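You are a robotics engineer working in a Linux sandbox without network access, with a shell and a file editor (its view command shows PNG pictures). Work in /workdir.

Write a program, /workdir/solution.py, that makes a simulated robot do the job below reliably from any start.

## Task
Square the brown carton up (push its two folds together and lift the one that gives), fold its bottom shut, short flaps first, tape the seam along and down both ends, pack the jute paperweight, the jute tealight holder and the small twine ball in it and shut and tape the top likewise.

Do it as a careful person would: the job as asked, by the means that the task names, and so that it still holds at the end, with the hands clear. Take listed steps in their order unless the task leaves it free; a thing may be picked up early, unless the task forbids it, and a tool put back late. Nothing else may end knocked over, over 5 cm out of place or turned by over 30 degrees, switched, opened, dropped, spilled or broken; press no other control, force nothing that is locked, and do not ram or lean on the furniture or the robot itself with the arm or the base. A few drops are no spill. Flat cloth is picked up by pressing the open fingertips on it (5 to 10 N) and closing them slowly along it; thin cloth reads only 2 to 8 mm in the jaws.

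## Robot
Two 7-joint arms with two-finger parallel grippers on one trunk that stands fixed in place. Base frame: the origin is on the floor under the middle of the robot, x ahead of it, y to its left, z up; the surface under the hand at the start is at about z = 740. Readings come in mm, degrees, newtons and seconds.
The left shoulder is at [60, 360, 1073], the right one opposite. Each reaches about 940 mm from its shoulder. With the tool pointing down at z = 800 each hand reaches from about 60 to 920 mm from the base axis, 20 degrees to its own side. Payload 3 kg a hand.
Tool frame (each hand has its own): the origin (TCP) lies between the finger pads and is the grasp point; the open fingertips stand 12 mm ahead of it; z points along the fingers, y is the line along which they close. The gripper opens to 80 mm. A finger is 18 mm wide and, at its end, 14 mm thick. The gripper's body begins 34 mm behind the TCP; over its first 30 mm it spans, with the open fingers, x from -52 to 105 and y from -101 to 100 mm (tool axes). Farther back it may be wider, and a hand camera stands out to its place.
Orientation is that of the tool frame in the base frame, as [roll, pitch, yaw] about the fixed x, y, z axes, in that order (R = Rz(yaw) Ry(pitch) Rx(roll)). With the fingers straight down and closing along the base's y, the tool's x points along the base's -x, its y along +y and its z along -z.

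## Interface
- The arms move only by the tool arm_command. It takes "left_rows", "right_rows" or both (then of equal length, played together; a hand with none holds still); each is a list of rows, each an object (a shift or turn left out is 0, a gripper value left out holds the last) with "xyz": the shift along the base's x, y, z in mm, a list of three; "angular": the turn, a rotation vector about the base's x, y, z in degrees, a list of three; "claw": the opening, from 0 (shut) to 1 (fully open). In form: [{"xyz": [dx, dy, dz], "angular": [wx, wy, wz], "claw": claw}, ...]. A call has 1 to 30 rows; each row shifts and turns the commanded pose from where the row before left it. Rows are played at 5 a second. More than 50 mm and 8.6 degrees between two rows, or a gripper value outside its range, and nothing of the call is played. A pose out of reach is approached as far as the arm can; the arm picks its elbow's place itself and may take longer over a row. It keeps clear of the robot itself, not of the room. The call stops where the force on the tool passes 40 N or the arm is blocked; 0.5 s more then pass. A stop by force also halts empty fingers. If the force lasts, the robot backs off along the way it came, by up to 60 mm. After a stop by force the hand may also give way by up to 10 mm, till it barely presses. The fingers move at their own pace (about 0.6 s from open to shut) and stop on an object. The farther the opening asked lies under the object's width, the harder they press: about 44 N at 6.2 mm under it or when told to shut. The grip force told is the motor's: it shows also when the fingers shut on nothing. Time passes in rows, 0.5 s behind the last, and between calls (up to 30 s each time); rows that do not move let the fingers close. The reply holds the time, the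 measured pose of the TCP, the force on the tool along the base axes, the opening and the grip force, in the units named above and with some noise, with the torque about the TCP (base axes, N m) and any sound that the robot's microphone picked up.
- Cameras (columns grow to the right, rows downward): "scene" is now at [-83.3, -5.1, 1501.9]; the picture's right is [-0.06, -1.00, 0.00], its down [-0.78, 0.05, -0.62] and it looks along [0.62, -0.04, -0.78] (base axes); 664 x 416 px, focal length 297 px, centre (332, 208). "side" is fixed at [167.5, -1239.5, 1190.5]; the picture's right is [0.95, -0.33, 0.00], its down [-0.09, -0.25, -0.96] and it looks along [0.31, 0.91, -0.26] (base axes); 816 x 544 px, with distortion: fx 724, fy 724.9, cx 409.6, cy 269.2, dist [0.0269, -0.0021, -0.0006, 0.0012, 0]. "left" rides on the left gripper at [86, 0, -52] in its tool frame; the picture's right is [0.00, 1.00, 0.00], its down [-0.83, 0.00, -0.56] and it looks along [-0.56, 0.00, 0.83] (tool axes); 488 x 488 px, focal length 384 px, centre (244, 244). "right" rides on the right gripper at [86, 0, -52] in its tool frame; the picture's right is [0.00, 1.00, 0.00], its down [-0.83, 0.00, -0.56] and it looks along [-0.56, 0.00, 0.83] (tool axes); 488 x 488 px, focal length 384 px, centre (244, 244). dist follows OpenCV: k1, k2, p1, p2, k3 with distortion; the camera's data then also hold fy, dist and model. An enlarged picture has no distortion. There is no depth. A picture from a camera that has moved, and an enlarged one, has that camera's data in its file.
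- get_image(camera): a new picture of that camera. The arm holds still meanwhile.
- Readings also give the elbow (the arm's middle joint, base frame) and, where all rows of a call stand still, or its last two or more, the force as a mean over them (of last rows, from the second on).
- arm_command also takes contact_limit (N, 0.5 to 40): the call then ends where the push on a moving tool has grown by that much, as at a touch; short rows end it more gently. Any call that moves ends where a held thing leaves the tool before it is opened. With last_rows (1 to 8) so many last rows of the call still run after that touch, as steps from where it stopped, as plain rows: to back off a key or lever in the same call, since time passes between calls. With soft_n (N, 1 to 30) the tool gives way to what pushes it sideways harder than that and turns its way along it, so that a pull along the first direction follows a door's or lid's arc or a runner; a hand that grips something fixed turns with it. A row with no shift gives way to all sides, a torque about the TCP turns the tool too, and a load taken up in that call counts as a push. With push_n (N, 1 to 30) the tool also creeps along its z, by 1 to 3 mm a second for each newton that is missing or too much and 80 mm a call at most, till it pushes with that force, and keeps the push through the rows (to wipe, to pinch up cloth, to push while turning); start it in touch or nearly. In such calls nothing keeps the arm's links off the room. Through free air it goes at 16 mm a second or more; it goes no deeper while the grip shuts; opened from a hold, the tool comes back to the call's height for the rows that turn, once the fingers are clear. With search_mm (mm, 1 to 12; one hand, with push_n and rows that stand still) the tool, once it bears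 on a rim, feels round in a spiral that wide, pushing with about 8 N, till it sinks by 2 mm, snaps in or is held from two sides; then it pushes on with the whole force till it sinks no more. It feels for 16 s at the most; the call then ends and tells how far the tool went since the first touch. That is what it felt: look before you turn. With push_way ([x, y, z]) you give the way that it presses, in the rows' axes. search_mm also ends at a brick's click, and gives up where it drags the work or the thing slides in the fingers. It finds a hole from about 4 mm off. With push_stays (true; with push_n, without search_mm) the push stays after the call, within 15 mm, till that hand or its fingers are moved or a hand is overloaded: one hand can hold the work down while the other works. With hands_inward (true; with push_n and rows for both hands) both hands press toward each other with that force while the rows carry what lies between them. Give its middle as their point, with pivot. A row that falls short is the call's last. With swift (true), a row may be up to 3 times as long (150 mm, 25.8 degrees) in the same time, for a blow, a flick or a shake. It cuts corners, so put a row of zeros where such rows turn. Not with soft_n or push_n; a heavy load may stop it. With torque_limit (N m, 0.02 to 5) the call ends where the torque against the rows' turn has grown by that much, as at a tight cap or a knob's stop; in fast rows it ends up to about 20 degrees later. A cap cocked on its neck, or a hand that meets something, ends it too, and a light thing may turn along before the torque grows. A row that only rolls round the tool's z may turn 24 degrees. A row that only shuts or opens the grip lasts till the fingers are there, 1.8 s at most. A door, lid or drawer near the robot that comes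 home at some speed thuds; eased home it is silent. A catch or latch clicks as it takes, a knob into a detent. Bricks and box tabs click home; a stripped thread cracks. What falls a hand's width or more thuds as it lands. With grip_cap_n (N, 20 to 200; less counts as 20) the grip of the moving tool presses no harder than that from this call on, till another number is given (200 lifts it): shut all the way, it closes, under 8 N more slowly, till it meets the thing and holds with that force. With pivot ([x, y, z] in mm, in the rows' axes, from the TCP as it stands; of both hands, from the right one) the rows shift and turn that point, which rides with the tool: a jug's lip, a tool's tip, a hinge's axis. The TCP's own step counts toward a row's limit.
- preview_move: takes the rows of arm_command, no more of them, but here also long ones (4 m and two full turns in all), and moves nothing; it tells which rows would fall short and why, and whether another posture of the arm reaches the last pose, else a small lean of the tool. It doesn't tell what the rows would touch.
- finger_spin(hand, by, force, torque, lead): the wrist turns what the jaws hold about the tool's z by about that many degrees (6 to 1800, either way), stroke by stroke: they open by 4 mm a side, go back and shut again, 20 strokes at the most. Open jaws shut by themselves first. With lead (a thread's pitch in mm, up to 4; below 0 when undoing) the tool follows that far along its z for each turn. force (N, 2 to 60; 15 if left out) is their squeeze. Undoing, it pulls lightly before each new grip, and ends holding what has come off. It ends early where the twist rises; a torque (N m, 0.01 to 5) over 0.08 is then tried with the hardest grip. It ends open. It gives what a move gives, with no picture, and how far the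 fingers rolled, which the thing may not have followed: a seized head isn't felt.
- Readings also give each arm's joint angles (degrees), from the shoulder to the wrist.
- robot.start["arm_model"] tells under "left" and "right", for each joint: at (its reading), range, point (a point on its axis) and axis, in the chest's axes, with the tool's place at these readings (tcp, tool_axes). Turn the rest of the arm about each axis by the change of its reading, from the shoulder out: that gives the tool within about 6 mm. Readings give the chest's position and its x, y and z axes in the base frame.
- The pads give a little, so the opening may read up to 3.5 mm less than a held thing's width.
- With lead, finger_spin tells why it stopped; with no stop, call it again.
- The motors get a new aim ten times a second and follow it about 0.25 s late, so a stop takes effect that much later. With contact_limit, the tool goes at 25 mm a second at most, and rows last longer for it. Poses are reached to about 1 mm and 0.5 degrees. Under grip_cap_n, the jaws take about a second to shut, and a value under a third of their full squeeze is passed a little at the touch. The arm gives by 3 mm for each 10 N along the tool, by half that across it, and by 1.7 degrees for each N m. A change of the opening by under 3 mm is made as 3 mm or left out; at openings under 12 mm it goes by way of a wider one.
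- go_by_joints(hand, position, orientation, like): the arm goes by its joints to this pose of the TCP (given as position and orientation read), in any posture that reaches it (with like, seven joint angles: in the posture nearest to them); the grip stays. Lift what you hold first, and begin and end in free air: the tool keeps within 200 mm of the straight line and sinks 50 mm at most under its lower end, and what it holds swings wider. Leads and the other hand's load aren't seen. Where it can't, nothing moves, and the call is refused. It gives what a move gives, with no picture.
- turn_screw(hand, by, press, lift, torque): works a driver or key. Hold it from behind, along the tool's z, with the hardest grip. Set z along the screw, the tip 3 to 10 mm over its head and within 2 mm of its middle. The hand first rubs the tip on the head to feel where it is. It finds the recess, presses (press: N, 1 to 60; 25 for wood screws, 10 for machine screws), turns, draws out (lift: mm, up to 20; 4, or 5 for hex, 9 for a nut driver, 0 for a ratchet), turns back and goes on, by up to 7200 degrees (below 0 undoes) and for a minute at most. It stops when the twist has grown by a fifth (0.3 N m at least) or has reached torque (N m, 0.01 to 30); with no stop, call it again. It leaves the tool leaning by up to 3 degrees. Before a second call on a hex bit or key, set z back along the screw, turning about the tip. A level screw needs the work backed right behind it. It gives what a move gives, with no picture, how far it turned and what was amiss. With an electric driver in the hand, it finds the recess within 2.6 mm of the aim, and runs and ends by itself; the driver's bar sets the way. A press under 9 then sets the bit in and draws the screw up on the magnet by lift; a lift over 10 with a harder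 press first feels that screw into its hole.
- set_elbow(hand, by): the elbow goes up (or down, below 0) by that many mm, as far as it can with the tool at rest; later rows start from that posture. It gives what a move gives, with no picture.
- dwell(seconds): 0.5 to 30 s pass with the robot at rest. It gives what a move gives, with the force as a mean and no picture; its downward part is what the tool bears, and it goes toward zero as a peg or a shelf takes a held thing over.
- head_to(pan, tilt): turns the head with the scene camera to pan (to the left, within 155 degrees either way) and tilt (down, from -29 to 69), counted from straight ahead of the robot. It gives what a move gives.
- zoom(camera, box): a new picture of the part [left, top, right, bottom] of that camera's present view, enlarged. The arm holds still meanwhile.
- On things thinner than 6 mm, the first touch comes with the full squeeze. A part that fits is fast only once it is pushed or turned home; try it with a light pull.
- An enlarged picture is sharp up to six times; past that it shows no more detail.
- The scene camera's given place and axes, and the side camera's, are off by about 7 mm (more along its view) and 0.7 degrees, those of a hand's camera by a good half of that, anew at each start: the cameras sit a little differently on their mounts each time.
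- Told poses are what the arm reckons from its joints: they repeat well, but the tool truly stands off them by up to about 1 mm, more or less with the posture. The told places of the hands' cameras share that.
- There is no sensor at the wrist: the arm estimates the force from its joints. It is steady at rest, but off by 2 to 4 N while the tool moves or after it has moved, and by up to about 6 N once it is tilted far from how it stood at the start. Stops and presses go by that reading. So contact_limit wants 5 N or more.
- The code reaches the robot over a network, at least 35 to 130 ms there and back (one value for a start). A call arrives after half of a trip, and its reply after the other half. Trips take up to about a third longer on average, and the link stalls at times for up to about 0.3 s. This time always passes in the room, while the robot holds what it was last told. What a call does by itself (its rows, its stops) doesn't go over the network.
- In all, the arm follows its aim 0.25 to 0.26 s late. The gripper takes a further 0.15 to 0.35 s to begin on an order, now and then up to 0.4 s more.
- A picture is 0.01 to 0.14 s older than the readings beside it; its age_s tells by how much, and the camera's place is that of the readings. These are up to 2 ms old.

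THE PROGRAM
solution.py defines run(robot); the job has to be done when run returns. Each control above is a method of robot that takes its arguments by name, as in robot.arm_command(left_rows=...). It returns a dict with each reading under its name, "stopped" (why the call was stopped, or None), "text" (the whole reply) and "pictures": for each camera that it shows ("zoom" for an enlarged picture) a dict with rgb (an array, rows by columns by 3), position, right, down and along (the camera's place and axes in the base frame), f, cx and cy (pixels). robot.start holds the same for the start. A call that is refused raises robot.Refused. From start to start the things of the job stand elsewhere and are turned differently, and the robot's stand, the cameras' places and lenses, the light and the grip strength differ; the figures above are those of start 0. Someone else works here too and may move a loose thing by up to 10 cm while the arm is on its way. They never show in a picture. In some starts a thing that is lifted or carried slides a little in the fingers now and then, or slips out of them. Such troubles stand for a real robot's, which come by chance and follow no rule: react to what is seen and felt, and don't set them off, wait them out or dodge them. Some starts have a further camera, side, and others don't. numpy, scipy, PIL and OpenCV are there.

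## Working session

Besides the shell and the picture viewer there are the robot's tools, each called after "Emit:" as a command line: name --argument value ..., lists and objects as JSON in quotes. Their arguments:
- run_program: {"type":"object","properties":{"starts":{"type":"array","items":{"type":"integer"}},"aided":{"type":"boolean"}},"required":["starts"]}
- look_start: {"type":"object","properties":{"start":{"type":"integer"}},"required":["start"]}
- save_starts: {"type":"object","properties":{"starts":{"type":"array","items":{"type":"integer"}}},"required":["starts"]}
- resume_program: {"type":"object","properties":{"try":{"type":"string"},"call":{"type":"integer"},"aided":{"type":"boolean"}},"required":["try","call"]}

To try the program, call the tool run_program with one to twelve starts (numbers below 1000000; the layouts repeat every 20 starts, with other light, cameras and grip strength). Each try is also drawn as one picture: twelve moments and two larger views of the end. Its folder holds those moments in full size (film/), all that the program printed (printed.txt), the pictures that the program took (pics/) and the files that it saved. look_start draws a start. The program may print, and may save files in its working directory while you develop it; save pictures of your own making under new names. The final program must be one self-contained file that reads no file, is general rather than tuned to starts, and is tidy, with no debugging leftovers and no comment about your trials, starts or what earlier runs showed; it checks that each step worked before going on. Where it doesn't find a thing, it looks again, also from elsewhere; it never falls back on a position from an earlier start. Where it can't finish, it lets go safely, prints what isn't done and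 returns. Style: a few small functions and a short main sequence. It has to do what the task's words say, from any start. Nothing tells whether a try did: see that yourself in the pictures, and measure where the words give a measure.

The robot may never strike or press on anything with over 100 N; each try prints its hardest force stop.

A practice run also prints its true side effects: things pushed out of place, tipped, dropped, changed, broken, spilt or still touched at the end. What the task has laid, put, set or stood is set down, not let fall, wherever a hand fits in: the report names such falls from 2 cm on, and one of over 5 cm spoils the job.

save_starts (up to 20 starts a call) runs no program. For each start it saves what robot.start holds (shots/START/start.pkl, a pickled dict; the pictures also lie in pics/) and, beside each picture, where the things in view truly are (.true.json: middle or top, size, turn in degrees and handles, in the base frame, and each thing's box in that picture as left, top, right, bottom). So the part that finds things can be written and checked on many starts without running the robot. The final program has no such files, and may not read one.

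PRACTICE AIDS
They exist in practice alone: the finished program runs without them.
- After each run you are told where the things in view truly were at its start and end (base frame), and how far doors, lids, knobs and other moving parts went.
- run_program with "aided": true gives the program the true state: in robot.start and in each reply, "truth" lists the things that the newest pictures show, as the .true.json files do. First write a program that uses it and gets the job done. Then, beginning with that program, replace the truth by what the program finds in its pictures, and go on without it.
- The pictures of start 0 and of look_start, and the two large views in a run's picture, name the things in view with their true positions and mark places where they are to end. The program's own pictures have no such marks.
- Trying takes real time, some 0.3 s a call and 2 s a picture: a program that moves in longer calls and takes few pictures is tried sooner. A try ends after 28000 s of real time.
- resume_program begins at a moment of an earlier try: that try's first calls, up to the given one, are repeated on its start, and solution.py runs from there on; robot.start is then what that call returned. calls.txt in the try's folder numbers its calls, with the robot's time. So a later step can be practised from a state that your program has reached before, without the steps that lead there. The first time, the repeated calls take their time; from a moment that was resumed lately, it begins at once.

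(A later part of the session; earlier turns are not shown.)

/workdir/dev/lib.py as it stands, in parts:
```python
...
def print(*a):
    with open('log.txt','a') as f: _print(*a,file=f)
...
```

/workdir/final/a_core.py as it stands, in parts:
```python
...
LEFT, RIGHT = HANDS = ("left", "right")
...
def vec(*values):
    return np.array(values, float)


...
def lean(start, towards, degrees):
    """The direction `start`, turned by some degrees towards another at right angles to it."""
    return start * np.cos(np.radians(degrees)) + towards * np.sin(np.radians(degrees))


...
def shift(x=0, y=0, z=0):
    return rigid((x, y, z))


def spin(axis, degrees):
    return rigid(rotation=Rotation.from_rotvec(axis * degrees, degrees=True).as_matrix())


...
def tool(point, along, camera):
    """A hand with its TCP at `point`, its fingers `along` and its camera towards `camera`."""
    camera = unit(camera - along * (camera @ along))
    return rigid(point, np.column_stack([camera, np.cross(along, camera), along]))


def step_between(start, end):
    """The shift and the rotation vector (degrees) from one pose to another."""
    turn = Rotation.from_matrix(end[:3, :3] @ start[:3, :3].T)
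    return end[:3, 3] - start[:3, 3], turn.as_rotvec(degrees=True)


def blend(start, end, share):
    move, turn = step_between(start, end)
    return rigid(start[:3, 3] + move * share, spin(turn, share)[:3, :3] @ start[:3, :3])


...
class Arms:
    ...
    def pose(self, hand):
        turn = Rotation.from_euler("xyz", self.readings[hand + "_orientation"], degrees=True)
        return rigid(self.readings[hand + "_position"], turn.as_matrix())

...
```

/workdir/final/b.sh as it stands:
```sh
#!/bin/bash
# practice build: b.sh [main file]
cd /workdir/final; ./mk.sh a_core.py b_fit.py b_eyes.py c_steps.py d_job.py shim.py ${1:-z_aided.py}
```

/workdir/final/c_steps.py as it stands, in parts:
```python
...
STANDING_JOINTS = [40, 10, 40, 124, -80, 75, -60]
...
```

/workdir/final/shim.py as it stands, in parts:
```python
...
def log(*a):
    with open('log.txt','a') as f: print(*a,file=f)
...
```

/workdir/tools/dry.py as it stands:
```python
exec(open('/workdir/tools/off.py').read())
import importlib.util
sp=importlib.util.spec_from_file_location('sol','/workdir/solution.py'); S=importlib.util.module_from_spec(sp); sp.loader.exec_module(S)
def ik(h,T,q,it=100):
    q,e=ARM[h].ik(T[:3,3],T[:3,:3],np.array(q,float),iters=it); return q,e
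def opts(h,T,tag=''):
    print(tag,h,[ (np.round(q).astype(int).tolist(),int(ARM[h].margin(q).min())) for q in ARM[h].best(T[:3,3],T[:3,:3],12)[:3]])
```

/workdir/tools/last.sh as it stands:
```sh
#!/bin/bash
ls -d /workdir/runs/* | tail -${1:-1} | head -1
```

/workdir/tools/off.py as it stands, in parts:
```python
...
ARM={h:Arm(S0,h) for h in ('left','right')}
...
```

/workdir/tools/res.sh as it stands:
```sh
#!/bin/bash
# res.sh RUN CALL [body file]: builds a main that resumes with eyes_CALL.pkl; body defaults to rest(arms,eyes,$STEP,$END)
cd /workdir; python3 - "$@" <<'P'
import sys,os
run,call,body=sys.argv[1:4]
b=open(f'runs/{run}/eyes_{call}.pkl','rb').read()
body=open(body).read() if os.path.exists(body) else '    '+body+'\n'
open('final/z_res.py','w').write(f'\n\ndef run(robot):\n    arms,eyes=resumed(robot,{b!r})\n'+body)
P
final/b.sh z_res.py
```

```bash
cd /workdir && sed -n '77,80p' runs/061_start3/joints.txt; grep -n "STOP" runs/057_start5/log.txt runs/061_start6/log.txt | cut -c1-200; grep -E "^(12[3-6]) " runs/061_start6/joints.txt; grep -E "^(12[3-6]) " runs/061_start6/log.txt | cut -c1-200; head -c 600 runs/061_start3/calls.txt; sed -n '78,80p' runs/061_start3/calls.txt | cut -c1-400
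```

```text
77 [39.5, 40.7, 13.0, 110.7, -21.3, 36.0, -20.6] [-22.2, 18.7, -2.2, 152.1, 0.1, 8.6, 63.7]
78 [39.4, 40.9, 13.1, 110.5, -21.2, 35.6, -20.7] [-21.9, 12.7, -2.2, 153.5, 0.1, 13.4, 64.1]
79 [29.6, 40.2, 21.9, 117.4, -17.1, 14.4, -26.5] [-33.3, 5.7, 6.3, 149.4, 16.5, 31.7, 46.0]
80 [29.6, 40.2, 21.9, 117.5, -17.1, 14.3, -26.6] [-33.4, 5.7, 6.3, 149.4, 16.6, 31.7, 46.0]
runs/057_start5/log.txt:98:80 square_up:584 arm L[570 -108 770] F[0 3 -2] w64.0 R[570 -506 842] F[-1 -2 1] w64.0 | C[574 -239 755] y-90 t3 STOP stopped in row 10 (right hand): the force on the tool pa
runs/057_start5/log.txt:118:97 slide_clear:531 arm L[522 -202 1108] F[2 2 0] w60.1 R[554 -326 1056] F[1 -1 -3] w60.1 | C[575 -229 742] y-91 t0 STOP stopped in row 6 (right hand): the force on the tool
runs/061_start6/log.txt:150:126 square_up:587 arm L[375 -155 755] F[0 2 2] w64.1 R[380 -438 901] F[2 0 -1] w64.0 | rw=94 C[379 -316 742] y-88 t0 STOP stopped in row 24 (left hand): the force on the to
123 [12.8, 36.8, 43.0, 128.0, -15.9, -5.7, -28.6] [-15.3, -19.1, 0.2, 165.1, 22.4, 41.1, 55.1]
124 [12.2, 37.3, 43.6, 128.1, -16.1, -6.4, -28.9] [-15.0, -19.5, 0.5, 165.2, 22.6, 41.2, 55.7]
125 [12.2, 37.3, 43.6, 128.1, -16.1, -6.5, -28.9] [-15.0, -19.5, 0.5, 165.2, 22.6, 41.2, 55.6]
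126 [32.9, 42.5, 21.1, 123.2, -14.5, 0.1, -27.4] [-21.9, -18.7, 9.8, 168.3, 7.1, 30.6, 69.8]
123 square_up:585 arm L[375 -192 882] F[-1 4 0] w64.0 R[380 -419 914] F[2 -3 -1] w64.0 | rw=126 C[380 -308 810] y-88 t35
124 square_up:585 arm L[376 -193 883] F[-2 4 1] w64.0 R[380 -416 915] F[0 -5 -1] w64.0 | rw=128 C[381 -308 811] y-88 t35
125 square_up:586 dwe L[376 -193 883] F[-1 5 1] w64.0 R[380 -416 915] F[0 -5 -1] w64.0 | rw=128 C[381 -308 811] y-88 t35
126 square_up:587 arm L[375 -155 755] F[0 2 2] w64.1 R[380 -438 901] F[2 0 -1] w64.0 | rw=94 C[379 -316 742] y-88 t0 STOP stopped in row 24 (left hand): the force on the tool passed its limit at 40 N 
1 1.1 s dwell
2 1.9 s arm_command
3 2.6 s arm_command
4 4.9 s go_by_joints
5 6.5 s go_by_joints
6 7.7 s head_to
7 7.8 s get_image
8 9.2 s head_to
9 9.3 s get_image
10 10.7 s head_to
11 10.8 s get_image
12 15.2 s arm_command
13 16.2 s dwell
14 16.3 s get_image
15 19.0 s arm_command
16 20.1 s dwell
17 20.2 s get_image
18 22.1 s arm_command
19 23.2 s dwell
20 23.3 s get_image
21 25.0 s arm_command
22 27.8 s go_by_joints
23 31.7 s arm_command
24 32.8 s dwell
25 32.8 s get_image
26 34.7 s arm_command
27 36.7 s go_by_joints
28 38.9 s arm_command
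29 40.0 s dwell
30 40.0 s get_image
31 42.0 s arm_comm78 122.9 s arm_command
79 127.4 s arm_command
80 128.5 s dwell
```

```bash
cd /workdir && cat tools/off.py | head -80; cat tools/map7.py; cat tools/layouts.json | head -c 1500
```

```text
import pickle,sys
exec(open('/workdir/dev/lib.py').read()); exec(open('/workdir/dev/kin.py').read())
print=_print
S0=pickle.load(open('/workdir/shots/0/start.pkl','rb'))
ARM={h:Arm(S0,h) for h in ('left','right')}
def report(h,p,R,tag='',n=14,top=3):
    a=ARM[h]; sols=a.best(np.asarray(p,float),R,n)
    print(tag,h,np.asarray(p),'z',R[:,2],'x',R[:,0])
    for q in sols[:top]:
        _,_,P,_=a.fk(q); print('    m=%.0f'%a.margin(q).min(),np.round(q).astype(int),'elbow',np.round(P[3]).astype(int),'wrist',np.round(P[5]).astype(int))
def track(h,path,q,null=1.0):
    a=ARM[h]; ms=[]; qs=[]
    for p,R in path:
        q,e=a.ik(p,R,q,iters=15,null=null); ms.append(a.margin(q).min() if e<2 else -e); qs.append(q)
    return np.array(ms),np.array(qs)
exec(open('/workdir/tools/map2.py').read().split("def job")[0])
def job(a):
    fx,fy,x,y,slant,cam,height=a; lying=S.place(fx,fy,740,-90); wall=S.lean(X,Z,78); W=S.place(x,y,740,-90)
    pinch=S.tool(S.vec(-121.5,-125,2)+height*wall,S.lean(Y,-wall,slant),cam*wall)
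    clear=lying@pinch@S.shift(z=-50); edge=S.shift(y=136); goal=W@S.shift(-85*wall[0],-85*wall[2],0)
    Ts=[S.shift(z=200)@clear,clear,lying@pinch]+[S.shift(z=18*s)@S.blend(lying@edge,goal,s)@S.spin(X,-90*s)@np.linalg.inv(edge)@pinch for s in(.25,.5,.75,1)]
    Ts+=[S.shift(z=50)@Ts[-1]]
    o=[]
    for q in ARM['left'].best(Ts[0][:3,3],Ts[0][:3,:3],10)[:3]:
        r,q2=trk('left',Ts,q); P=ARM['left'].fk(q)[2]
        o.append('      %s elbow %s %s %s'%(q.astype(int),P[3].astype(int),' '.join('%4d'%k for k in r),q2.astype(int)))
    return a,o
if __name__=='__main__':
    pts=[(fx,fy,x,y,s,c,h) for fx,fy,x,y,s in((375,-230,385,-170,35),(470,-260,500,-225,25),(567,-237,582,-160,15),(567,-237,582,-160,25)) for c,h in((-1,95),(1,70))]
    with Pool(2) as p:
        for a,o in p.imap(job,pts): print(a); print('\n'.join(o),flush=True)
{"0": {"O": [547.5436675217296, -150.2352570542696], "yaw": -83.08877288097533, "gun": [623.460215991899, -620.693109395271, -0.2918783872622385], "board": [496.0, 182.0, 20.0], "foot": 690, "things": {"jute paperweight": [496.0, 182.0, 20.0], "jute tealight holder": [530.0, 88.0, 20.0], "small twine ball": [462.0, 276.0, 20.0]}}, "1": {"O": [420.0, -90.0], "yaw": -90.0, "gun": [584.511669929939, -528.7214445727113, 0.023947303636140838], "board": [431.0, 269.0, -32.0], "foot": 620, "things": {"jute paperweight": [431.0, 269.0, -32.0], "jute tealight holder": [378.0, 184.0, -32.0], "small twine ball": [483.0, 354.0, -32.0]}}, "2": {"O": [408.8306344680878, -44.97618569147846], "yaw": -103.89717631501536, "gun": [613.0801221313206, -471.0033240918768, -6.066093641463893], "board": [471.0, 290.0, -45.0], "foot": 590, "things": {"jute paperweight": [471.0, 290.0, -45.0], "jute tealight holder": [401.0, 219.0, -45.0], "small twine ball": [542.0,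 361.0, -45.0]}}, "3": {"O": [470.0, -240.0], "yaw": -90.0, "gun": [645.1196316018863, -684.2366567912097, 0.760261713298098], "board": [505.0, 95.0, -153.0], "foot": 680, "things": {"jute paperweight": [505.0, 95.0, -153.0], "jute tealight holder": [459.0, 184.0, -153.0], "small twine ball": [551.0, 6.0, -153.0]}}, "4": {"O": [570.0, -190.0], "yaw": -90.0, "gun": [747.7140825669849, -626.4832212449842, 0.5135460708427089], "board": [720.0, 152.0, 34.0], "foot": 770, "things": {"jute paperweight": [720.0, 152.0, 34.0], "jute tealight holde
```

```bash
cd /workdir && awk '$1>=138 && $1<=152 || /TROUBLE/' runs/061_start3/log.txt | cut -c1-200 | tail -22; grep -E "^(149|150|151) " runs/061_start3/joints.txt; awk '$1>=140 && $1<=149' runs/061_start6/log.txt | cut -c1-200 | tail -8;  grep -E "stand_up" runs/061_start7/log.txt | cut -c1-200; grep -B1 -A12 "== step 2" runs/061_start7/log.txt | grep swing
```

```text
TROUBLE the arm was stopped (stopped in row 20 (right hand): the force on the tool passed its limit at 40 N (the readings are from after the stop); the commanded pose is now the measured one)
138 square_up:589 go_ L[350 600 1080] F[2 -1 1] w64.1 | rw=85 C[415 -357 742] y-90 t0
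139 square_up:590 arm R[417 -379 899] F[-2 -2 1] w64.1 | rw=92 C[415 -253 742] y-90 t0
140 square_up:591 arm R[416 -409 939] F[-2 0 0] w64.1 | rw=80 C[415 -253 742] y-90 t0
141 square_up:592 arm R[416 -409 1078] F[-1 -1 0] w64.1 | rw=77 C[415 -253 742] y-90 t0
142 square_up:592 go_ R[350 -601 1080] F[-3 -1 -2] w64.1 | rw=77 C[415 -253 742] y-90 t0
143 look:377 arm L[361 -166 1184] F[0 1 1] w80.1 | rw=77 C[415 -253 742] y-90 t0
144 look:378 dwe L[362 -166 1184] F[0 0 1] w80.1 R[350 -600 1080] F[-2 0 -1] w64.1 | rw=77 C[415 -253 742] y-90 t0
145 view:369 get | rw=77 C[415 -253 742] y-90 t0
146 look:377 arm L[361 -174 1186] F[0 0 1] w80.1 | rw=77 C[415 -253 742] y-90 t0
147 look:378 dwe L[361 -173 1184] F[0 -1 1] w80.1 R[350 -600 1080] F[-2 1 0] w64.1 | rw=77 C[415 -253 742] y-90 t0
148 view:369 get | rw=77 C[415 -253 742] y-90 t0
149 stand_up:603 arm L[361 -173 1184] F[0 -1 1] w40.0 | rw=77 C[415 -253 742] y-90 t0
151 stand_up:604 arm L[270 -157 1083] F[1 0 1] w40.0 | rw=77 C[415 -253 742] y-90 t0
TROUBLE the left hand fell short
152 let_go:926 dwe L[271 -157 1083] F[1 0 1] w40.0 R[350 -600 1080] F[-1 0 -1] w64.1 | rw=77 C[415 -253 742] y-90 t0
TROUBLE the left hand fell short
TROUBLE the left hand fell short
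149 [29.5, 14.5, 36.2, 85.2, -8.2, 86.9, 5.7] [-14.9, -33.5, -22.5, 147.4, -13.4, 64.6, -28.2]
151 [46.8, 15.7, 42.5, 109.0, -61.8, 95.6, -46.2] [-14.9, -33.5, -22.5, 147.4, -13.4, 64.6, -28.2]
141 look:378 dwe L[324 -237 1187] F[0 1 -1] w80.0 R[350 -600 1080] F[-1 -1 -1] w80.0 | rw=78 C[379 -316 742] y-88 t0
142 view:369 get | rw=78 C[379 -316 742] y-88 t0
143 look:377 arm L[325 -237 1186] F[0 1 0] w80.0 | rw=78 C[379 -316 742] y-88 t0
144 look:378 dwe L[325 -237 1186] F[1 1 0] w80.0 R[350 -600 1080] F[-1 -1 0] w80.0 | rw=78 C[379 -316 742] y-88 t0
145 view:369 get | rw=78 C[379 -316 742] y-88 t0
146 stand_up:603 arm L[325 -237 1186] F[1 1 -1] w40.0 | rw=78 C[379 -316 742] y-88 t0
148 stand_up:604 arm L[245 -225 1098] F[4 -3 -1] w40.0 | rw=78 C[379 -316 742] y-88 t0
149 let_go:926 dwe L[245 -225 1098] F[4 -2 -1] w40.0 R[350 -600 1080] F[0 -1 0] w80.0 | rw=78 C[379 -316 742] y-88 t0
77 stand_up:603 arm L[410 -86 1188] F[1 0 0] w40.0 | C[466 -170 742] y-90 t0
78 stand_up:604 go_ L[291 -63 1053] F[1 -2 0] w40.0 | C[466 -170 742] y-90 t0
79 stand_up:605 arm L[291 -63 851] F[0 -2 0] w40.0 | C[466 -170 742] y-90 t0
80 stand_up:606 arm L[338 -60 835] F[-1 -3 0] w40.0 | C[466 -170 742] y-90 t0
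81 stand_up:607 arm L[338 -60 835] F[-1 -2 0] w3.2 | C[465 -167 742] y-91 t0
82 stand_up:611 arm L[396 -50 1018] F[1 0 -2] w3.0 | lbf=-3 C[310 -154 883] y-87 t89
83 stand_up:613 dwe L[396 -50 1018] F[1 0 -2] w3.0 R[350 -600 1080] F[-1 0 0] w64.0 | lbf=-3 C[310 -154 883] y-87 t89
84 stand_up:614 arm L[396 -50 1016] F[1 0 -1] w3.0 | C[311 -155 882] y-87 t89
85 stand_up:614 arm L[397 -50 1014] F[1 0 -1] w3.0 | C[311 -155 881] y-87 t89
86 stand_up:614 arm L[396 -50 1012] F[1 0 0] w3.0 | C[310 -156 880] y-87 t90
87 stand_up:614 arm L[396 -50 1010] F[0 1 1] w3.0 | C[310 -156 879] y-87 t90
88 stand_up:614 arm L[396 -50 1008] F[1 0 0] w3.0 | C[310 -156 878] y-87 t90
89 stand_up:614 arm L[397 -50 1006] F[2 0 -2] w3.0 | C[311 -157 877] y-87 t90
90 stand_up:614 arm L[397 -50 1005] F[1 0 2] w3.0 | C[311 -157 876] y-87 t90
91 stand_up:614 arm L[398 -50 1005] F[1 0 4] w3.0 | C[311 -157 876] y-87 t90
92 stand_up:615 arm L[398 -50 1005] F[1 0 -1] w32.0 | C[311 -157 876] y-87 t90
93 stand_up:616 arm L[397 -50 1053] F[1 0 -1] w32.0 | C[311 -157 876] y-87 t90
94 stand_up:617 arm L[397 -50 1080] F[1 0 -2] w32.0 | C[311 -157 876] y-87 t90
95 stand_up:617 go_ L[349 600 1080] F[1 -2 -1] w32.0 | C[311 -157 876] y-87 t90
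```

```bash
cd /workdir && cat tools/map2.py | head -40; cat dev/kin.py; ls tools dev
```

```text
exec(open('/workdir/tools/dry.py').read())
from multiprocessing import Pool
X,Y,Z=np.eye(3)
PATH=[(230, 120, 60), (60, 85, 80, 10), (-160, 80, 84, 10), (-165, 20, 84), (-150, -52, 84),(-135,-4,84),(-143,75,84,10),(-110,19,84),(118,12,80),(144,20,45),(130,-52,45),(140,-52,58),(190,-52,58),(260,110,64)]
def dense(Ts):
    o=[Ts[0]]
    for a,b in zip(Ts,Ts[1:]):
        m,t=S.step_between(a,b); n=int(max(np.linalg.norm(m)/40,np.linalg.norm(t)/8))+1
        o+=[S.blend(a,b,(i+1)/n) for i in range(n)]
    return o
def trk(h,Ts,q):
    out=[]
    for a,b in zip(Ts,Ts[1:]):
        m=99
        for T in dense([a,b])[1:]:
            q,e=ARM[h].ik(T[:3,3],T[:3,:3],q,iters=20); m=min(m,min(ARM[h].margin(q).min(),q[3]-24) if e<2 else -e)
        out.append(int(m))
    return out,q
def job(a):
    x,y,rim,gx,gy=a; B=S.place(x,y,rim,-180); G=S.place(gx+140,gy-50,770.5,0)@S.GUN_GRIP
    q,e=ik('right',S.shift(z=150)@G,[0,30,0,90,0,60,0])
    Ts=[S.shift(z=150)@G,G,S.shift(z=150)@G]+[B@S.roller(*p) for p in PATH]+[S.shift(z=200)@G]
    return a,trk('right',Ts,q)
if __name__=='__main__':
    pts=[(x,y,r,860,-600) for x,y in((500,-130),(530,-130),(575,-130),(575,-190),(610,-190)) for r in(927,843.5)]
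    with Pool(2) as p:
        for a,r in p.imap(job,pts): print(a,r[0],flush=True)
class Arm:
    def __init__(s,start,h):
        m=start['arm_model'][h]; s.h=h
        s.at=np.array(m['at']); s.lim=np.array(m['range'])
        c=np.array(start['chest position'])
        s.pt=np.array(m['point'])+c; s.ax=np.array([unit(a) for a in m['axis']])
        s.tcp=np.array(m['tcp'])+c; s.R0=Rot.from_matrix(np.array(m['tool_axes']).T).as_matrix()
        s.K=[np.array([[0,-a[2],a[1]],[a[2],0,-a[0]],[-a[1],a[0],0]]) for a in s.ax]
    def fk(s,q):
        R=np.eye(3); t=np.zeros(3); P=[];W=[]
        for i,a in enumerate(np.radians(q-s.at)):
            P.append(R@s.pt[i]+t); W.append(R@s.ax[i]); K=s.K[i]
            Ri=np.eye(3)+np.sin(a)*K+(1-np.cos(a))*K@K
            t=t+R@(s.pt[i]-Ri@s.pt[i]); R=R@Ri
        return R@s.tcp+t,R@s.R0,np.array(P),np.array(W)
    def margin(s,q): return np.minimum(q-s.lim[:,0],s.lim[:,1]-q)
    def ik(s,p,R,q,iters=60,null=1.0):
        q=np.array(q,float)
        for it in range(iters):
            p0,R0,P,W=s.fk(q)
            e=np.r_[(p-p0)/300,Rot.from_matrix(R@R0.T).as_rotvec()]
            J=np.vstack([np.cross(W,p0-P).T/300,W.T])
            Ji=J.T@np.linalg.inv(J@J.T+1e-3*np.eye(6))
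            g=np.exp(-(q-s.lim[:,0])/20)-np.exp(-(s.lim[:,1]-q)/20)
            dq=Ji@e+(null*0.3*(np.eye(7)-Ji@J)@g if it<iters-5 else 0)
            dq*=min(1,0.3/max(np.abs(dq).max(),1e-9))
            q=np.clip(q+np.degrees(dq),s.lim[:,0],s.lim[:,1])
            if np.abs(dq).max()<1e-4: break
        p0,R0,P,W=s.fk(q)
        return q,np.linalg.norm(p-p0)+5*np.degrees(Rot.from_matrix(R@R0.T).magnitude())
    def best(s,p,R,n=25,seed=0):
        rng=np.random.default_rng(seed); out=[]
        for k in range(n):
            q,e=s.ik(p,R,s.at if k==0 else rng.uniform(s.lim[:,0]*.7,s.lim[:,1]*.7))
            if e<1 and not any(np.abs(q-o).max()<25 for o in out): out.append(q)
        return sorted(out,key=lambda q:-s.margin(q).min())
dev:
e1.py
e10.py
e11.py
e12.py
e13.py
e14.py
e15.py
e16.py
e17.py
e18.py
e19.py
e2.py
e20.py
e21.py
e22.py
e23.py
e24.py
e25.py
e26.py
e27.py
e3.py
e4.py
e5.py
e6.py
e7.py
e8.py
e9.py
kin.py
lib.py
mk.sh
ops.py
sol_049.py

tools:
caps.py
col.py
dry.py
ed.py
edge.py
edge2.py
geo.py
last.sh
lay.py
lay2.py
layouts.json
lg.sh
map1.py
map2.py
map3.py
map4.py
map5.py
map6.py
map7.py
off.py
ortho.py
refit.py
res.sh
room.py
sheet.py
sum.sh
vt.py
```

```bash
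cd /workdir && cat tools/dry.py | head -30; python3 -c "
exec(open('tools/dry.py').read())
for q in ([46.8, 15.7, 42.5, 109.0, -61.8, 95.6, -46.2],):
    p,R,P,W=ARM['left'].fk(np.array(q)); print(p.round(),R[:,2].round(2)); print(P.round())
"; grep -E "^(78|79|80|82) " runs/061_start7/joints.txt; ls shots/3/pics shots/3 | head -20
```

```text
exec(open('/workdir/tools/off.py').read())
import importlib.util
sp=importlib.util.spec_from_file_location('sol','/workdir/solution.py'); S=importlib.util.module_from_spec(sp); sp.loader.exec_module(S)
def ik(h,T,q,it=100):
    q,e=ARM[h].ik(T[:3,3],T[:3,:3],np.array(q,float),iters=it); return q,e
def opts(h,T,tag=''):
    print(tag,h,[ (np.round(q).astype(int).tolist(),int(ARM[h].margin(q).min())) for q in ARM[h].best(T[:3,3],T[:3,:3],12)[:3]])
[ 270. -157. 1084.] [ 0.8  0.3 -0.5]
[[  60.  360. 1073.]
 [  60.  360. 1073.]
 [ 119.  298. 1377.]
 [ 118.  217. 1361.]
 [ 107. -156. 1238.]
 [ 107. -156. 1238.]
 [ 192. -192. 1134.]]
78 [52.3, -7.7, 28.8, 142.6, -77.7, 69.4, -57.5] [-13.6, -33.8, -23.7, 147.4, -14.2, 64.8, -27.4]
79 [54.6, 25.6, 26.7, 137.3, -93.9, 79.5, -31.7] [-13.6, -33.8, -23.7, 147.4, -14.3, 64.8, -27.4]
80 [51.8, 28.4, 22.9, 135.3, -100.1, 76.8, -31.4] [-13.6, -33.8, -23.7, 147.4, -14.2, 64.8, -27.4]
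82 [34.6, 9.7, 12.6, 112.5, 10.2, 74.6, -146.8] [-13.6, -33.8, -23.7, 147.4, -14.2, 64.8, -27.4]
shots/3:
pics
start.pkl

shots/3/pics:
000_left.json
000_left.png
000_left.true.json
000_right.json
000_right.png
000_right.true.json
000_scene.json
000_scene.png
000_scene.true.json
000_side.json
000_side.png
000_side.true.json
```

View /workdir/start0/pics/000_side.png

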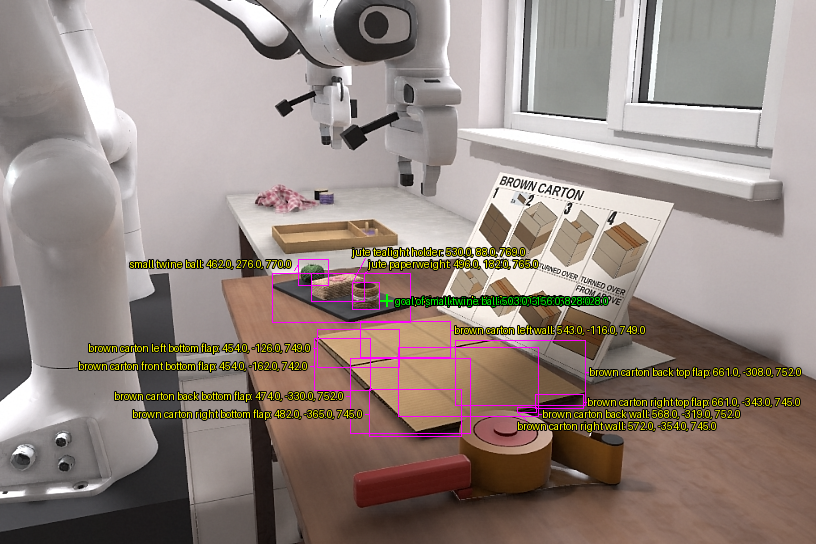

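```bash
cd /workdir && cat > /tmp/body.py <<'E'
    lying, wall = eyes.carton, lean(X, Z, eyes.angle)
    def rows(poses, start):
        out=[]
        for p in poses:
            m,t=step_between(start,p); out.append({"xyz":m.tolist(),"angular":t.tolist()}); start=p
        return out
    edge = shift(y=136)
    goal = eyes.work @ shift(-85 * wall[0], -85 * wall[2], 0)
    for slant,h,hov in ((20,95,200),(20,95,100),(35,100,200),(35,100,100),(45,105,150)):
        pinch = tool(vec(-121.5, -125, 2) + h * wall, lean(Y, -wall, slant), wall)
        clear = lying @ pinch @ shift(z=-50)
        P=[shift(z=hov)@clear,clear,lying@pinch]+[shift(z=18 * share) @ blend(lying @ edge, goal, share) @ spin(X, -90 * share) @ np.linalg.inv(edge) @ pinch for share in (.25,.5,.75,1)]
        r=robot.preview_move(left_rows=rows(P,arms.pose(LEFT)))
        log(slant,h,hov,r['text'][:700])
        a=Rotation.from_matrix(P[0][:3, :3]).as_euler("xyz", degrees=True)
    try:
        pinch = tool(vec(-121.5, -125, 2) + 95 * wall, lean(Y, -wall, 20), wall); P=shift(z=200)@lying @ pinch @ shift(z=-50)
        robot.go_by_joints(hand='left',position=P[:3,3].tolist(),orientation=Rotation.from_matrix(P[:3, :3]).as_euler("xyz", degrees=True).tolist(),like=STANDING_JOINTS)
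    except robot.Refused as e: log(e)
E
tools/res.sh 061_start3 145 /tmp/body.py
```

```text
(no output)
```

Emit:
resume_program --try "061_start3" --call 149 --aided true

```text
start 3: the program ran to its end; ended at 278 s after 7 calls; force stops 1, the hardest at 40 N; side effects: none; picture: runs/062_start3/film.png
truly, at the start (base frame, mm): brown carton middle [470.0, -240.0, 742.0], turned -90.0 degrees; jute paperweight middle [505.0, 95.0, 765.0], turned -153.0 degrees; brown carton inside top [425.0, -240.0, 828.0], turned -90.0 degrees; jute tealight holder middle [459.0, 184.0, 769.0], turned -153.0 degrees; small twine ball middle [551.0, 6.0, 770.0], turned -153.0 degrees; brown carton back wall middle [470.0, -410.0, 752.0], turned to 178.0 degrees (shut 90.0, open 0.0); brown carton back bottom flap middle [376.0, -410.0, 752.0], turned to 0.0 degrees (shut 90.0, open 0.0); brown carton right wall middle [470.0, -445.0, 745.0], turned to 2.0 degrees (shut 90.0, open 0.0); brown carton right bottom flap middle [380.0, -445.0, 745.0], turned to -0.0 degrees (shut 90.0, open 0.0); brown carton back top flap middle [564.0, -410.0, 752.0], turned to 0.0 degrees (shut 90.0, open 0.0); project board middle [505.0, 95.0, 744.0], turned -153.0 degrees; brown carton front bottom flap middle [376.0, -240.0, 742.0], turned to 0.0 degrees (shut 90.0, open 0.0); brown carton right top flap middle [560.0, -445.0, 745.0], turned to -0.0 degrees (shut 90.0, open 0.0); brown carton left wall middle [470.0, -205.0, 749.0], turned to 2.0 degrees (shut 90.0, open 0.0); brown carton left bottom flap middle [380.0, -205.0, 749.0], turned to 0.0 degrees (shut 90.0, open 0.0); brown carton front top flap middle [564.0, -240.0, 742.0], turned to 0.0 degrees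 (shut 90.0, open 0.0)
truly, at the end (base frame, mm): brown carton middle [415.0, -253.0, 742.0], turned -90.0 degrees; jute paperweight middle [505.0, 95.0, 765.0], turned -153.0 degrees; brown carton inside top [370.0, -253.0, 828.0], turned -90.0 degrees; jute tealight holder middle [459.0, 184.0, 769.0], turned -153.0 degrees; small twine ball middle [551.0, 6.0, 770.0], turned -153.0 degrees; brown carton back bottom flap middle [321.0, -290.0, 911.0], turned to 0.1 degrees (shut 90.0, open 0.0); brown carton back wall middle [415.0, -290.0, 911.0], turned to 102.7 degrees (shut 90.0, open 0.0); brown carton right bottom flap middle [325.0, -393.0, 826.0], turned to -0.1 degrees (shut 90.0, open 0.0); brown carton back top flap middle [509.0, -290.0, 911.0], turned to 0.1 degrees (shut 90.0, open 0.0); brown carton right wall middle [415.0, -393.0, 826.0], turned to 77.3 degrees (shut 90.0, open 0.0); red tape gun middle [500.0, -629.0, 769.0], turned 0.0 degrees; brown carton left bottom flap middle [324.0, -150.0, 827.0], turned to -0.0 degrees (shut 90.0, open 0.0); brown carton right top flap middle [505.0, -393.0, 826.0], turned to -0.1 degrees (shut 90.0, open 0.0); brown carton left wall middle [414.0, -150.0, 827.0], turned to 77.3 degrees (shut 90.0, open 0.0); brown carton left top flap middle [504.0, -149.0, 827.0], turned to -0.3 degrees (shut 90.0, open 0.0)
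truly, parts that move: brown carton back wall turns from 90 (shut) to 0 (open) degrees: 178 at the start, 52.7 to 178 on the way, 102.7 at the end; brown carton back bottom flap turns from 90 (shut) to 0 (open) degrees: 0 at the start, 0 to 0.1 on the way, 0.1 at the end; brown carton right wall turns from 90 (shut) to 0 (open) degrees: 2 at the start, 2 to 127.3 on the way, 77.3 at the end; brown carton right bottom flap turns from 90 (shut) to 0 (open) degrees: -0 at the start, -0.1 to -0 on the way, -0.1 at the end; brown carton back top flap turns from 90 (shut) to 0 (open) degrees: 0 at the start, 0 to 0.1 on the way, 0.1 at the end; brown carton front bottom flap turns from 90 (shut) to 0 (open) degrees: 0 at the start, 0 to 0.4 on the way, 0.3 at the end; brown carton right top flap turns from 90 (shut) to 0 (open) degrees: -0 at the start, -0.1 to -0 on the way, -0.1 at the end; brown carton left wall turns from 90 (shut) to 0 (open) degrees: 2 at the start, 2 to 127.3 on the way, 77.3 at the end
```

```bash
cd /workdir && cat $(tools/last.sh)/log.txt
```

```text
1 resumed:1000 dwe L[361 -173 1184] F[0 -1 1] w40.0 R[350 -600 1080] F[-2 1 0] w64.1 | rw=77 C[415 -253 742] y-90 t0
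20 95 200 left hand would fall short: row 1, 2, 3, 4, 5 (row 1: the arm would meet the other arm; short by 43.0 mm and 33.0 degrees; another posture of the arm reaches the last pose)
20 95 100 left hand would fall short: row 1, 2, 3, 4, 5 (row 1: the arm would meet the other arm; short by 98.0 mm and 52.0 degrees; another posture of the arm reaches the last pose)
35 100 200 left hand would fall short: row 1, 2, 3, 4 (row 1: the arm would meet the other arm; short by 6.0 mm and 4.0 degrees; another posture of the arm reaches the last pose)
35 100 100 left hand would fall short: row 1, 2, 3, 4 (row 1: the arm would meet the other arm; short by 63.0 mm and 34.0 degrees; another posture of the arm reaches the last pose)
45 105 150 left hand would fall short: row 2, 3, 4 (row 2: the arm would meet the other arm; short by 129.0 mm and 0.0 degrees; another posture of the arm reaches the last pose)
it found no way there; nothing moved
```

```bash
cd /workdir && grep -l "left the tool" runs/*/log.txt; for f in $(grep -l "left the tool" runs/*/log.txt); do echo "== $f"; grep -B3 -A1 "left the tool" $f | cut -c1-210; done; grep -c thud runs/*/log.txt | grep -v ":0"
```

```text
runs/030_start0/log.txt
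runs/044_start0/log.txt
runs/045_start0/log.txt
runs/051_start2/log.txt
runs/054_start3/log.txt
runs/057_start4/log.txt
== runs/030_start0/log.txt
   STOP 15 stopped in row 3 (left hand): the force on the tool passed its limit at 47 N (the readings are from after the 
[15] left holds t=277.2 l p[ 485.7 -172.5  964. ] F[-2.3 -0.1  6.2] w79.8 | r p[ 464.  -279.5  965. ] F[1.5 1.2 3.6] w32.0
      bbf=43 btf=3 bw=88 Fbf=49 Ftf=-14 lbf=88 lw=92 rbf=89 rw=92 | ([452.0, -213.0, 874.0], -117.0, 89) | None
   STOP 17 stopped in row 1 (right hand): the held thing left the tool; the commanded pose is now the measured one
[17]  t=278.6 l p[ 486.5 -171.9  961.2] F[ 1.  -0.6 -0.6] w79.8 | r p[ 463.5 -279.9 1002.8] F[-0.7  0.9 -1.2] w31.0
== runs/044_start0/log.txt
70 hold_shut:401 dwe L[314 -195 920] F[2 0 0] w0.0 R[442 -584 1022] F[-1 0 -4] w22.0 | btf=52 Ftf=52 ltf=88 rtf=88 pap[399 -308 763] tea[409 -146 767] twi[403 -228 764] C[468 -230 792] y-91 t90
71 hold_shut:402 arm L[321 -196 862] F[1 0 5] w0.0 | btf=84 Ftf=52 pap[399 -308 763] tea[409 -146 767] twi[403 -228 764] C[468 -230 792] y-91 t90
72 hold_shut:403 arm L[322 -198 858] F[2 0 13] w0.0 | Ftf=52 pap[399 -308 763] tea[409 -146 767] twi[403 -228 764] C[468 -230 792] y-91 t90
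73 roll:409 arm R[381 -504 1137] F[-2 2 -2] w0.0 | btf=86 Ftf=52 pap[400 -300 763] tea[411 -141 767] twi[404 -218 765] C[469 -223 792] y-91 t90 HEARD thud STOP stopped in row 16 (right hand): the held thing lef
TROUBLE the arm was stopped (stopped in row 16 (right hand): the held thing left the tool; the commanded pose is now the measured one)
== runs/045_start0/log.txt
1 dwe L[322 -197 858] F[2 0 13] w0.0 R[442 -584 1022] F[-1 0 -4] w22.0 | Ftf=52 pap[399 -308 763] tea[409 -146 767] twi[403 -228 764] C[468 -230 792] y-91 t90
    gun in tool [-40.5  16.6  13.8] [50.6  0.2 -9.1] grip 44.3 [-0.18, 0.04, -0.27] t 565.6
2 arm R[430 -571 1046] F[0 0 0] w0.0 | btf=86 Ftf=52 pap[399 -308 763] tea[409 -146 767] twi[403 -228 764] C[468 -230 792] y-91 t90 HEARD thud STOP stopped in row 3 (right hand): the held thing left the tool; t
TROUBLE the arm was stopped (stopped in row 3 (right hand): the held thing left the tool; the commanded pose is now the measured one)
t: 567.6
--
chest axes: [[1.0, 0.0, 0.0], [0.0, 1.0, 0.0], [0.0, 0.0, 1.0]]
head pan, tilt: [-3.6, 51.4]
heard: thud
stopped in row 3 (right hand): the held thing left the tool; the commanded pose is now the measured one
== runs/051_start2/log.txt
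254 pack:840 arm L[469 291 906] F[-1 0 -1] w79.6 | C[473 -157 792] y-91 t90
255 pack:841 arm L[469 291 777] F[0 1 1] w79.6 | C[473 -157 792] y-91 t90
256 pack:842 arm L[469 291 777] F[-1 1 1] w52.1 | C[473 -157 792] y-91 t90
257 pack:844 arm L[469 292 960] F[0 1 -1] w31.4 | C[473 -157 792] y-91 t90 HEARD thud STOP stopped in row 5 (left hand): the held thing left the tool; the commanded pose is now the
TROUBLE the arm was stopped (stopped in row 5 (left hand): the held thing left the tool; the commanded pose is now the measured one)
258 let_go:873 dwe L[469 292 960] F[0 1 -1] w0.0 R[350 -600 1080] F[0 1 0] w40.1 | C[473 -157 792] y-91 t90
== runs/054_start3/log.txt
418 let_go:896 arm R[397 -400 990] F[-3 -3 -1] w41.4 | pap[419 -90 763] tea[422 -261 767] twi[416 -173 764] C[482 -173 792] y-91 t90 HEARD snap
419 let_go:897 arm R[426 -408 998] F[-3 -2 -6] w41.4 | pap[419 -90 763] tea[422 -261 767] twi[416 -173 764] C[482 -173 792] y-91 t90
420 let_go:899 arm R[426 -408 1081] F[-1 -1 -6] w41.4 | pap[419 -90 763] tea[422 -261 767] twi[416 -173 764] C[482 -173 792] y-91 t90
421 let_go:899 go_ R[392 -495 1074] F[-3 -4 4] w40.0 | pap[419 -90 763] tea[422 -261 767] twi[416 -173 764] C[482 -173 792] y-91 t90 STOP stopped (right hand): the held thing left the tool; the commanded pose i
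422 let_go:895 dwe L[339 -144 858] F[1 -1 1] w0.0 R[394 -493 1071] F[-2 -2 0] w40.0 | pap[420 -90 763] tea[422 -261 767] twi[417 -173 764] C[483 -173 792] y-91 t90 HEARD thud
== runs/057_start4/log.txt
312 pack:883 arm L[666 237 906] F[1 0 0] w79.5 | rw=88 pap[478 -126 764] tea[477 -293 767] C[542 -218 792] y-91 t90
313 pack:884 arm L[666 236 777] F[0 0 0] w79.5 | rw=88 pap[478 -126 764] tea[477 -293 767] C[542 -218 792] y-91 t90
314 pack:885 arm L[666 236 777] F[0 0 1] w46.6 | rw=88 pap[478 -126 764] tea[477 -293 767] C[542 -218 792] y-91 t90
315 pack:887 arm L[610 102 1014] F[0 -1 1] w18.1 | rw=88 pap[478 -126 764] tea[477 -293 767] C[542 -218 792] y-91 t90 HEARD thud STOP stopped in row 10 (left hand): the held thing left the tool; the commanded p
TROUBLE the arm was stopped (stopped in row 10 (left hand): the held thing left the tool; the commanded pose is now the measured one)
316 let_go:925 dwe L[610 102 1014] F[0 -1 1] w0.0 R[350 -600 1080] F[1 -1 0] w40.0 | rw=88 pap[478 -126 764] tea[477 -293 767] C[542 -218 792] y-91 t90
runs/044_start0/log.txt:1
runs/045_start0/log.txt:2
runs/051_start2/log.txt:1
runs/054_start3/log.txt:1
runs/057_start4/log.txt:1
```

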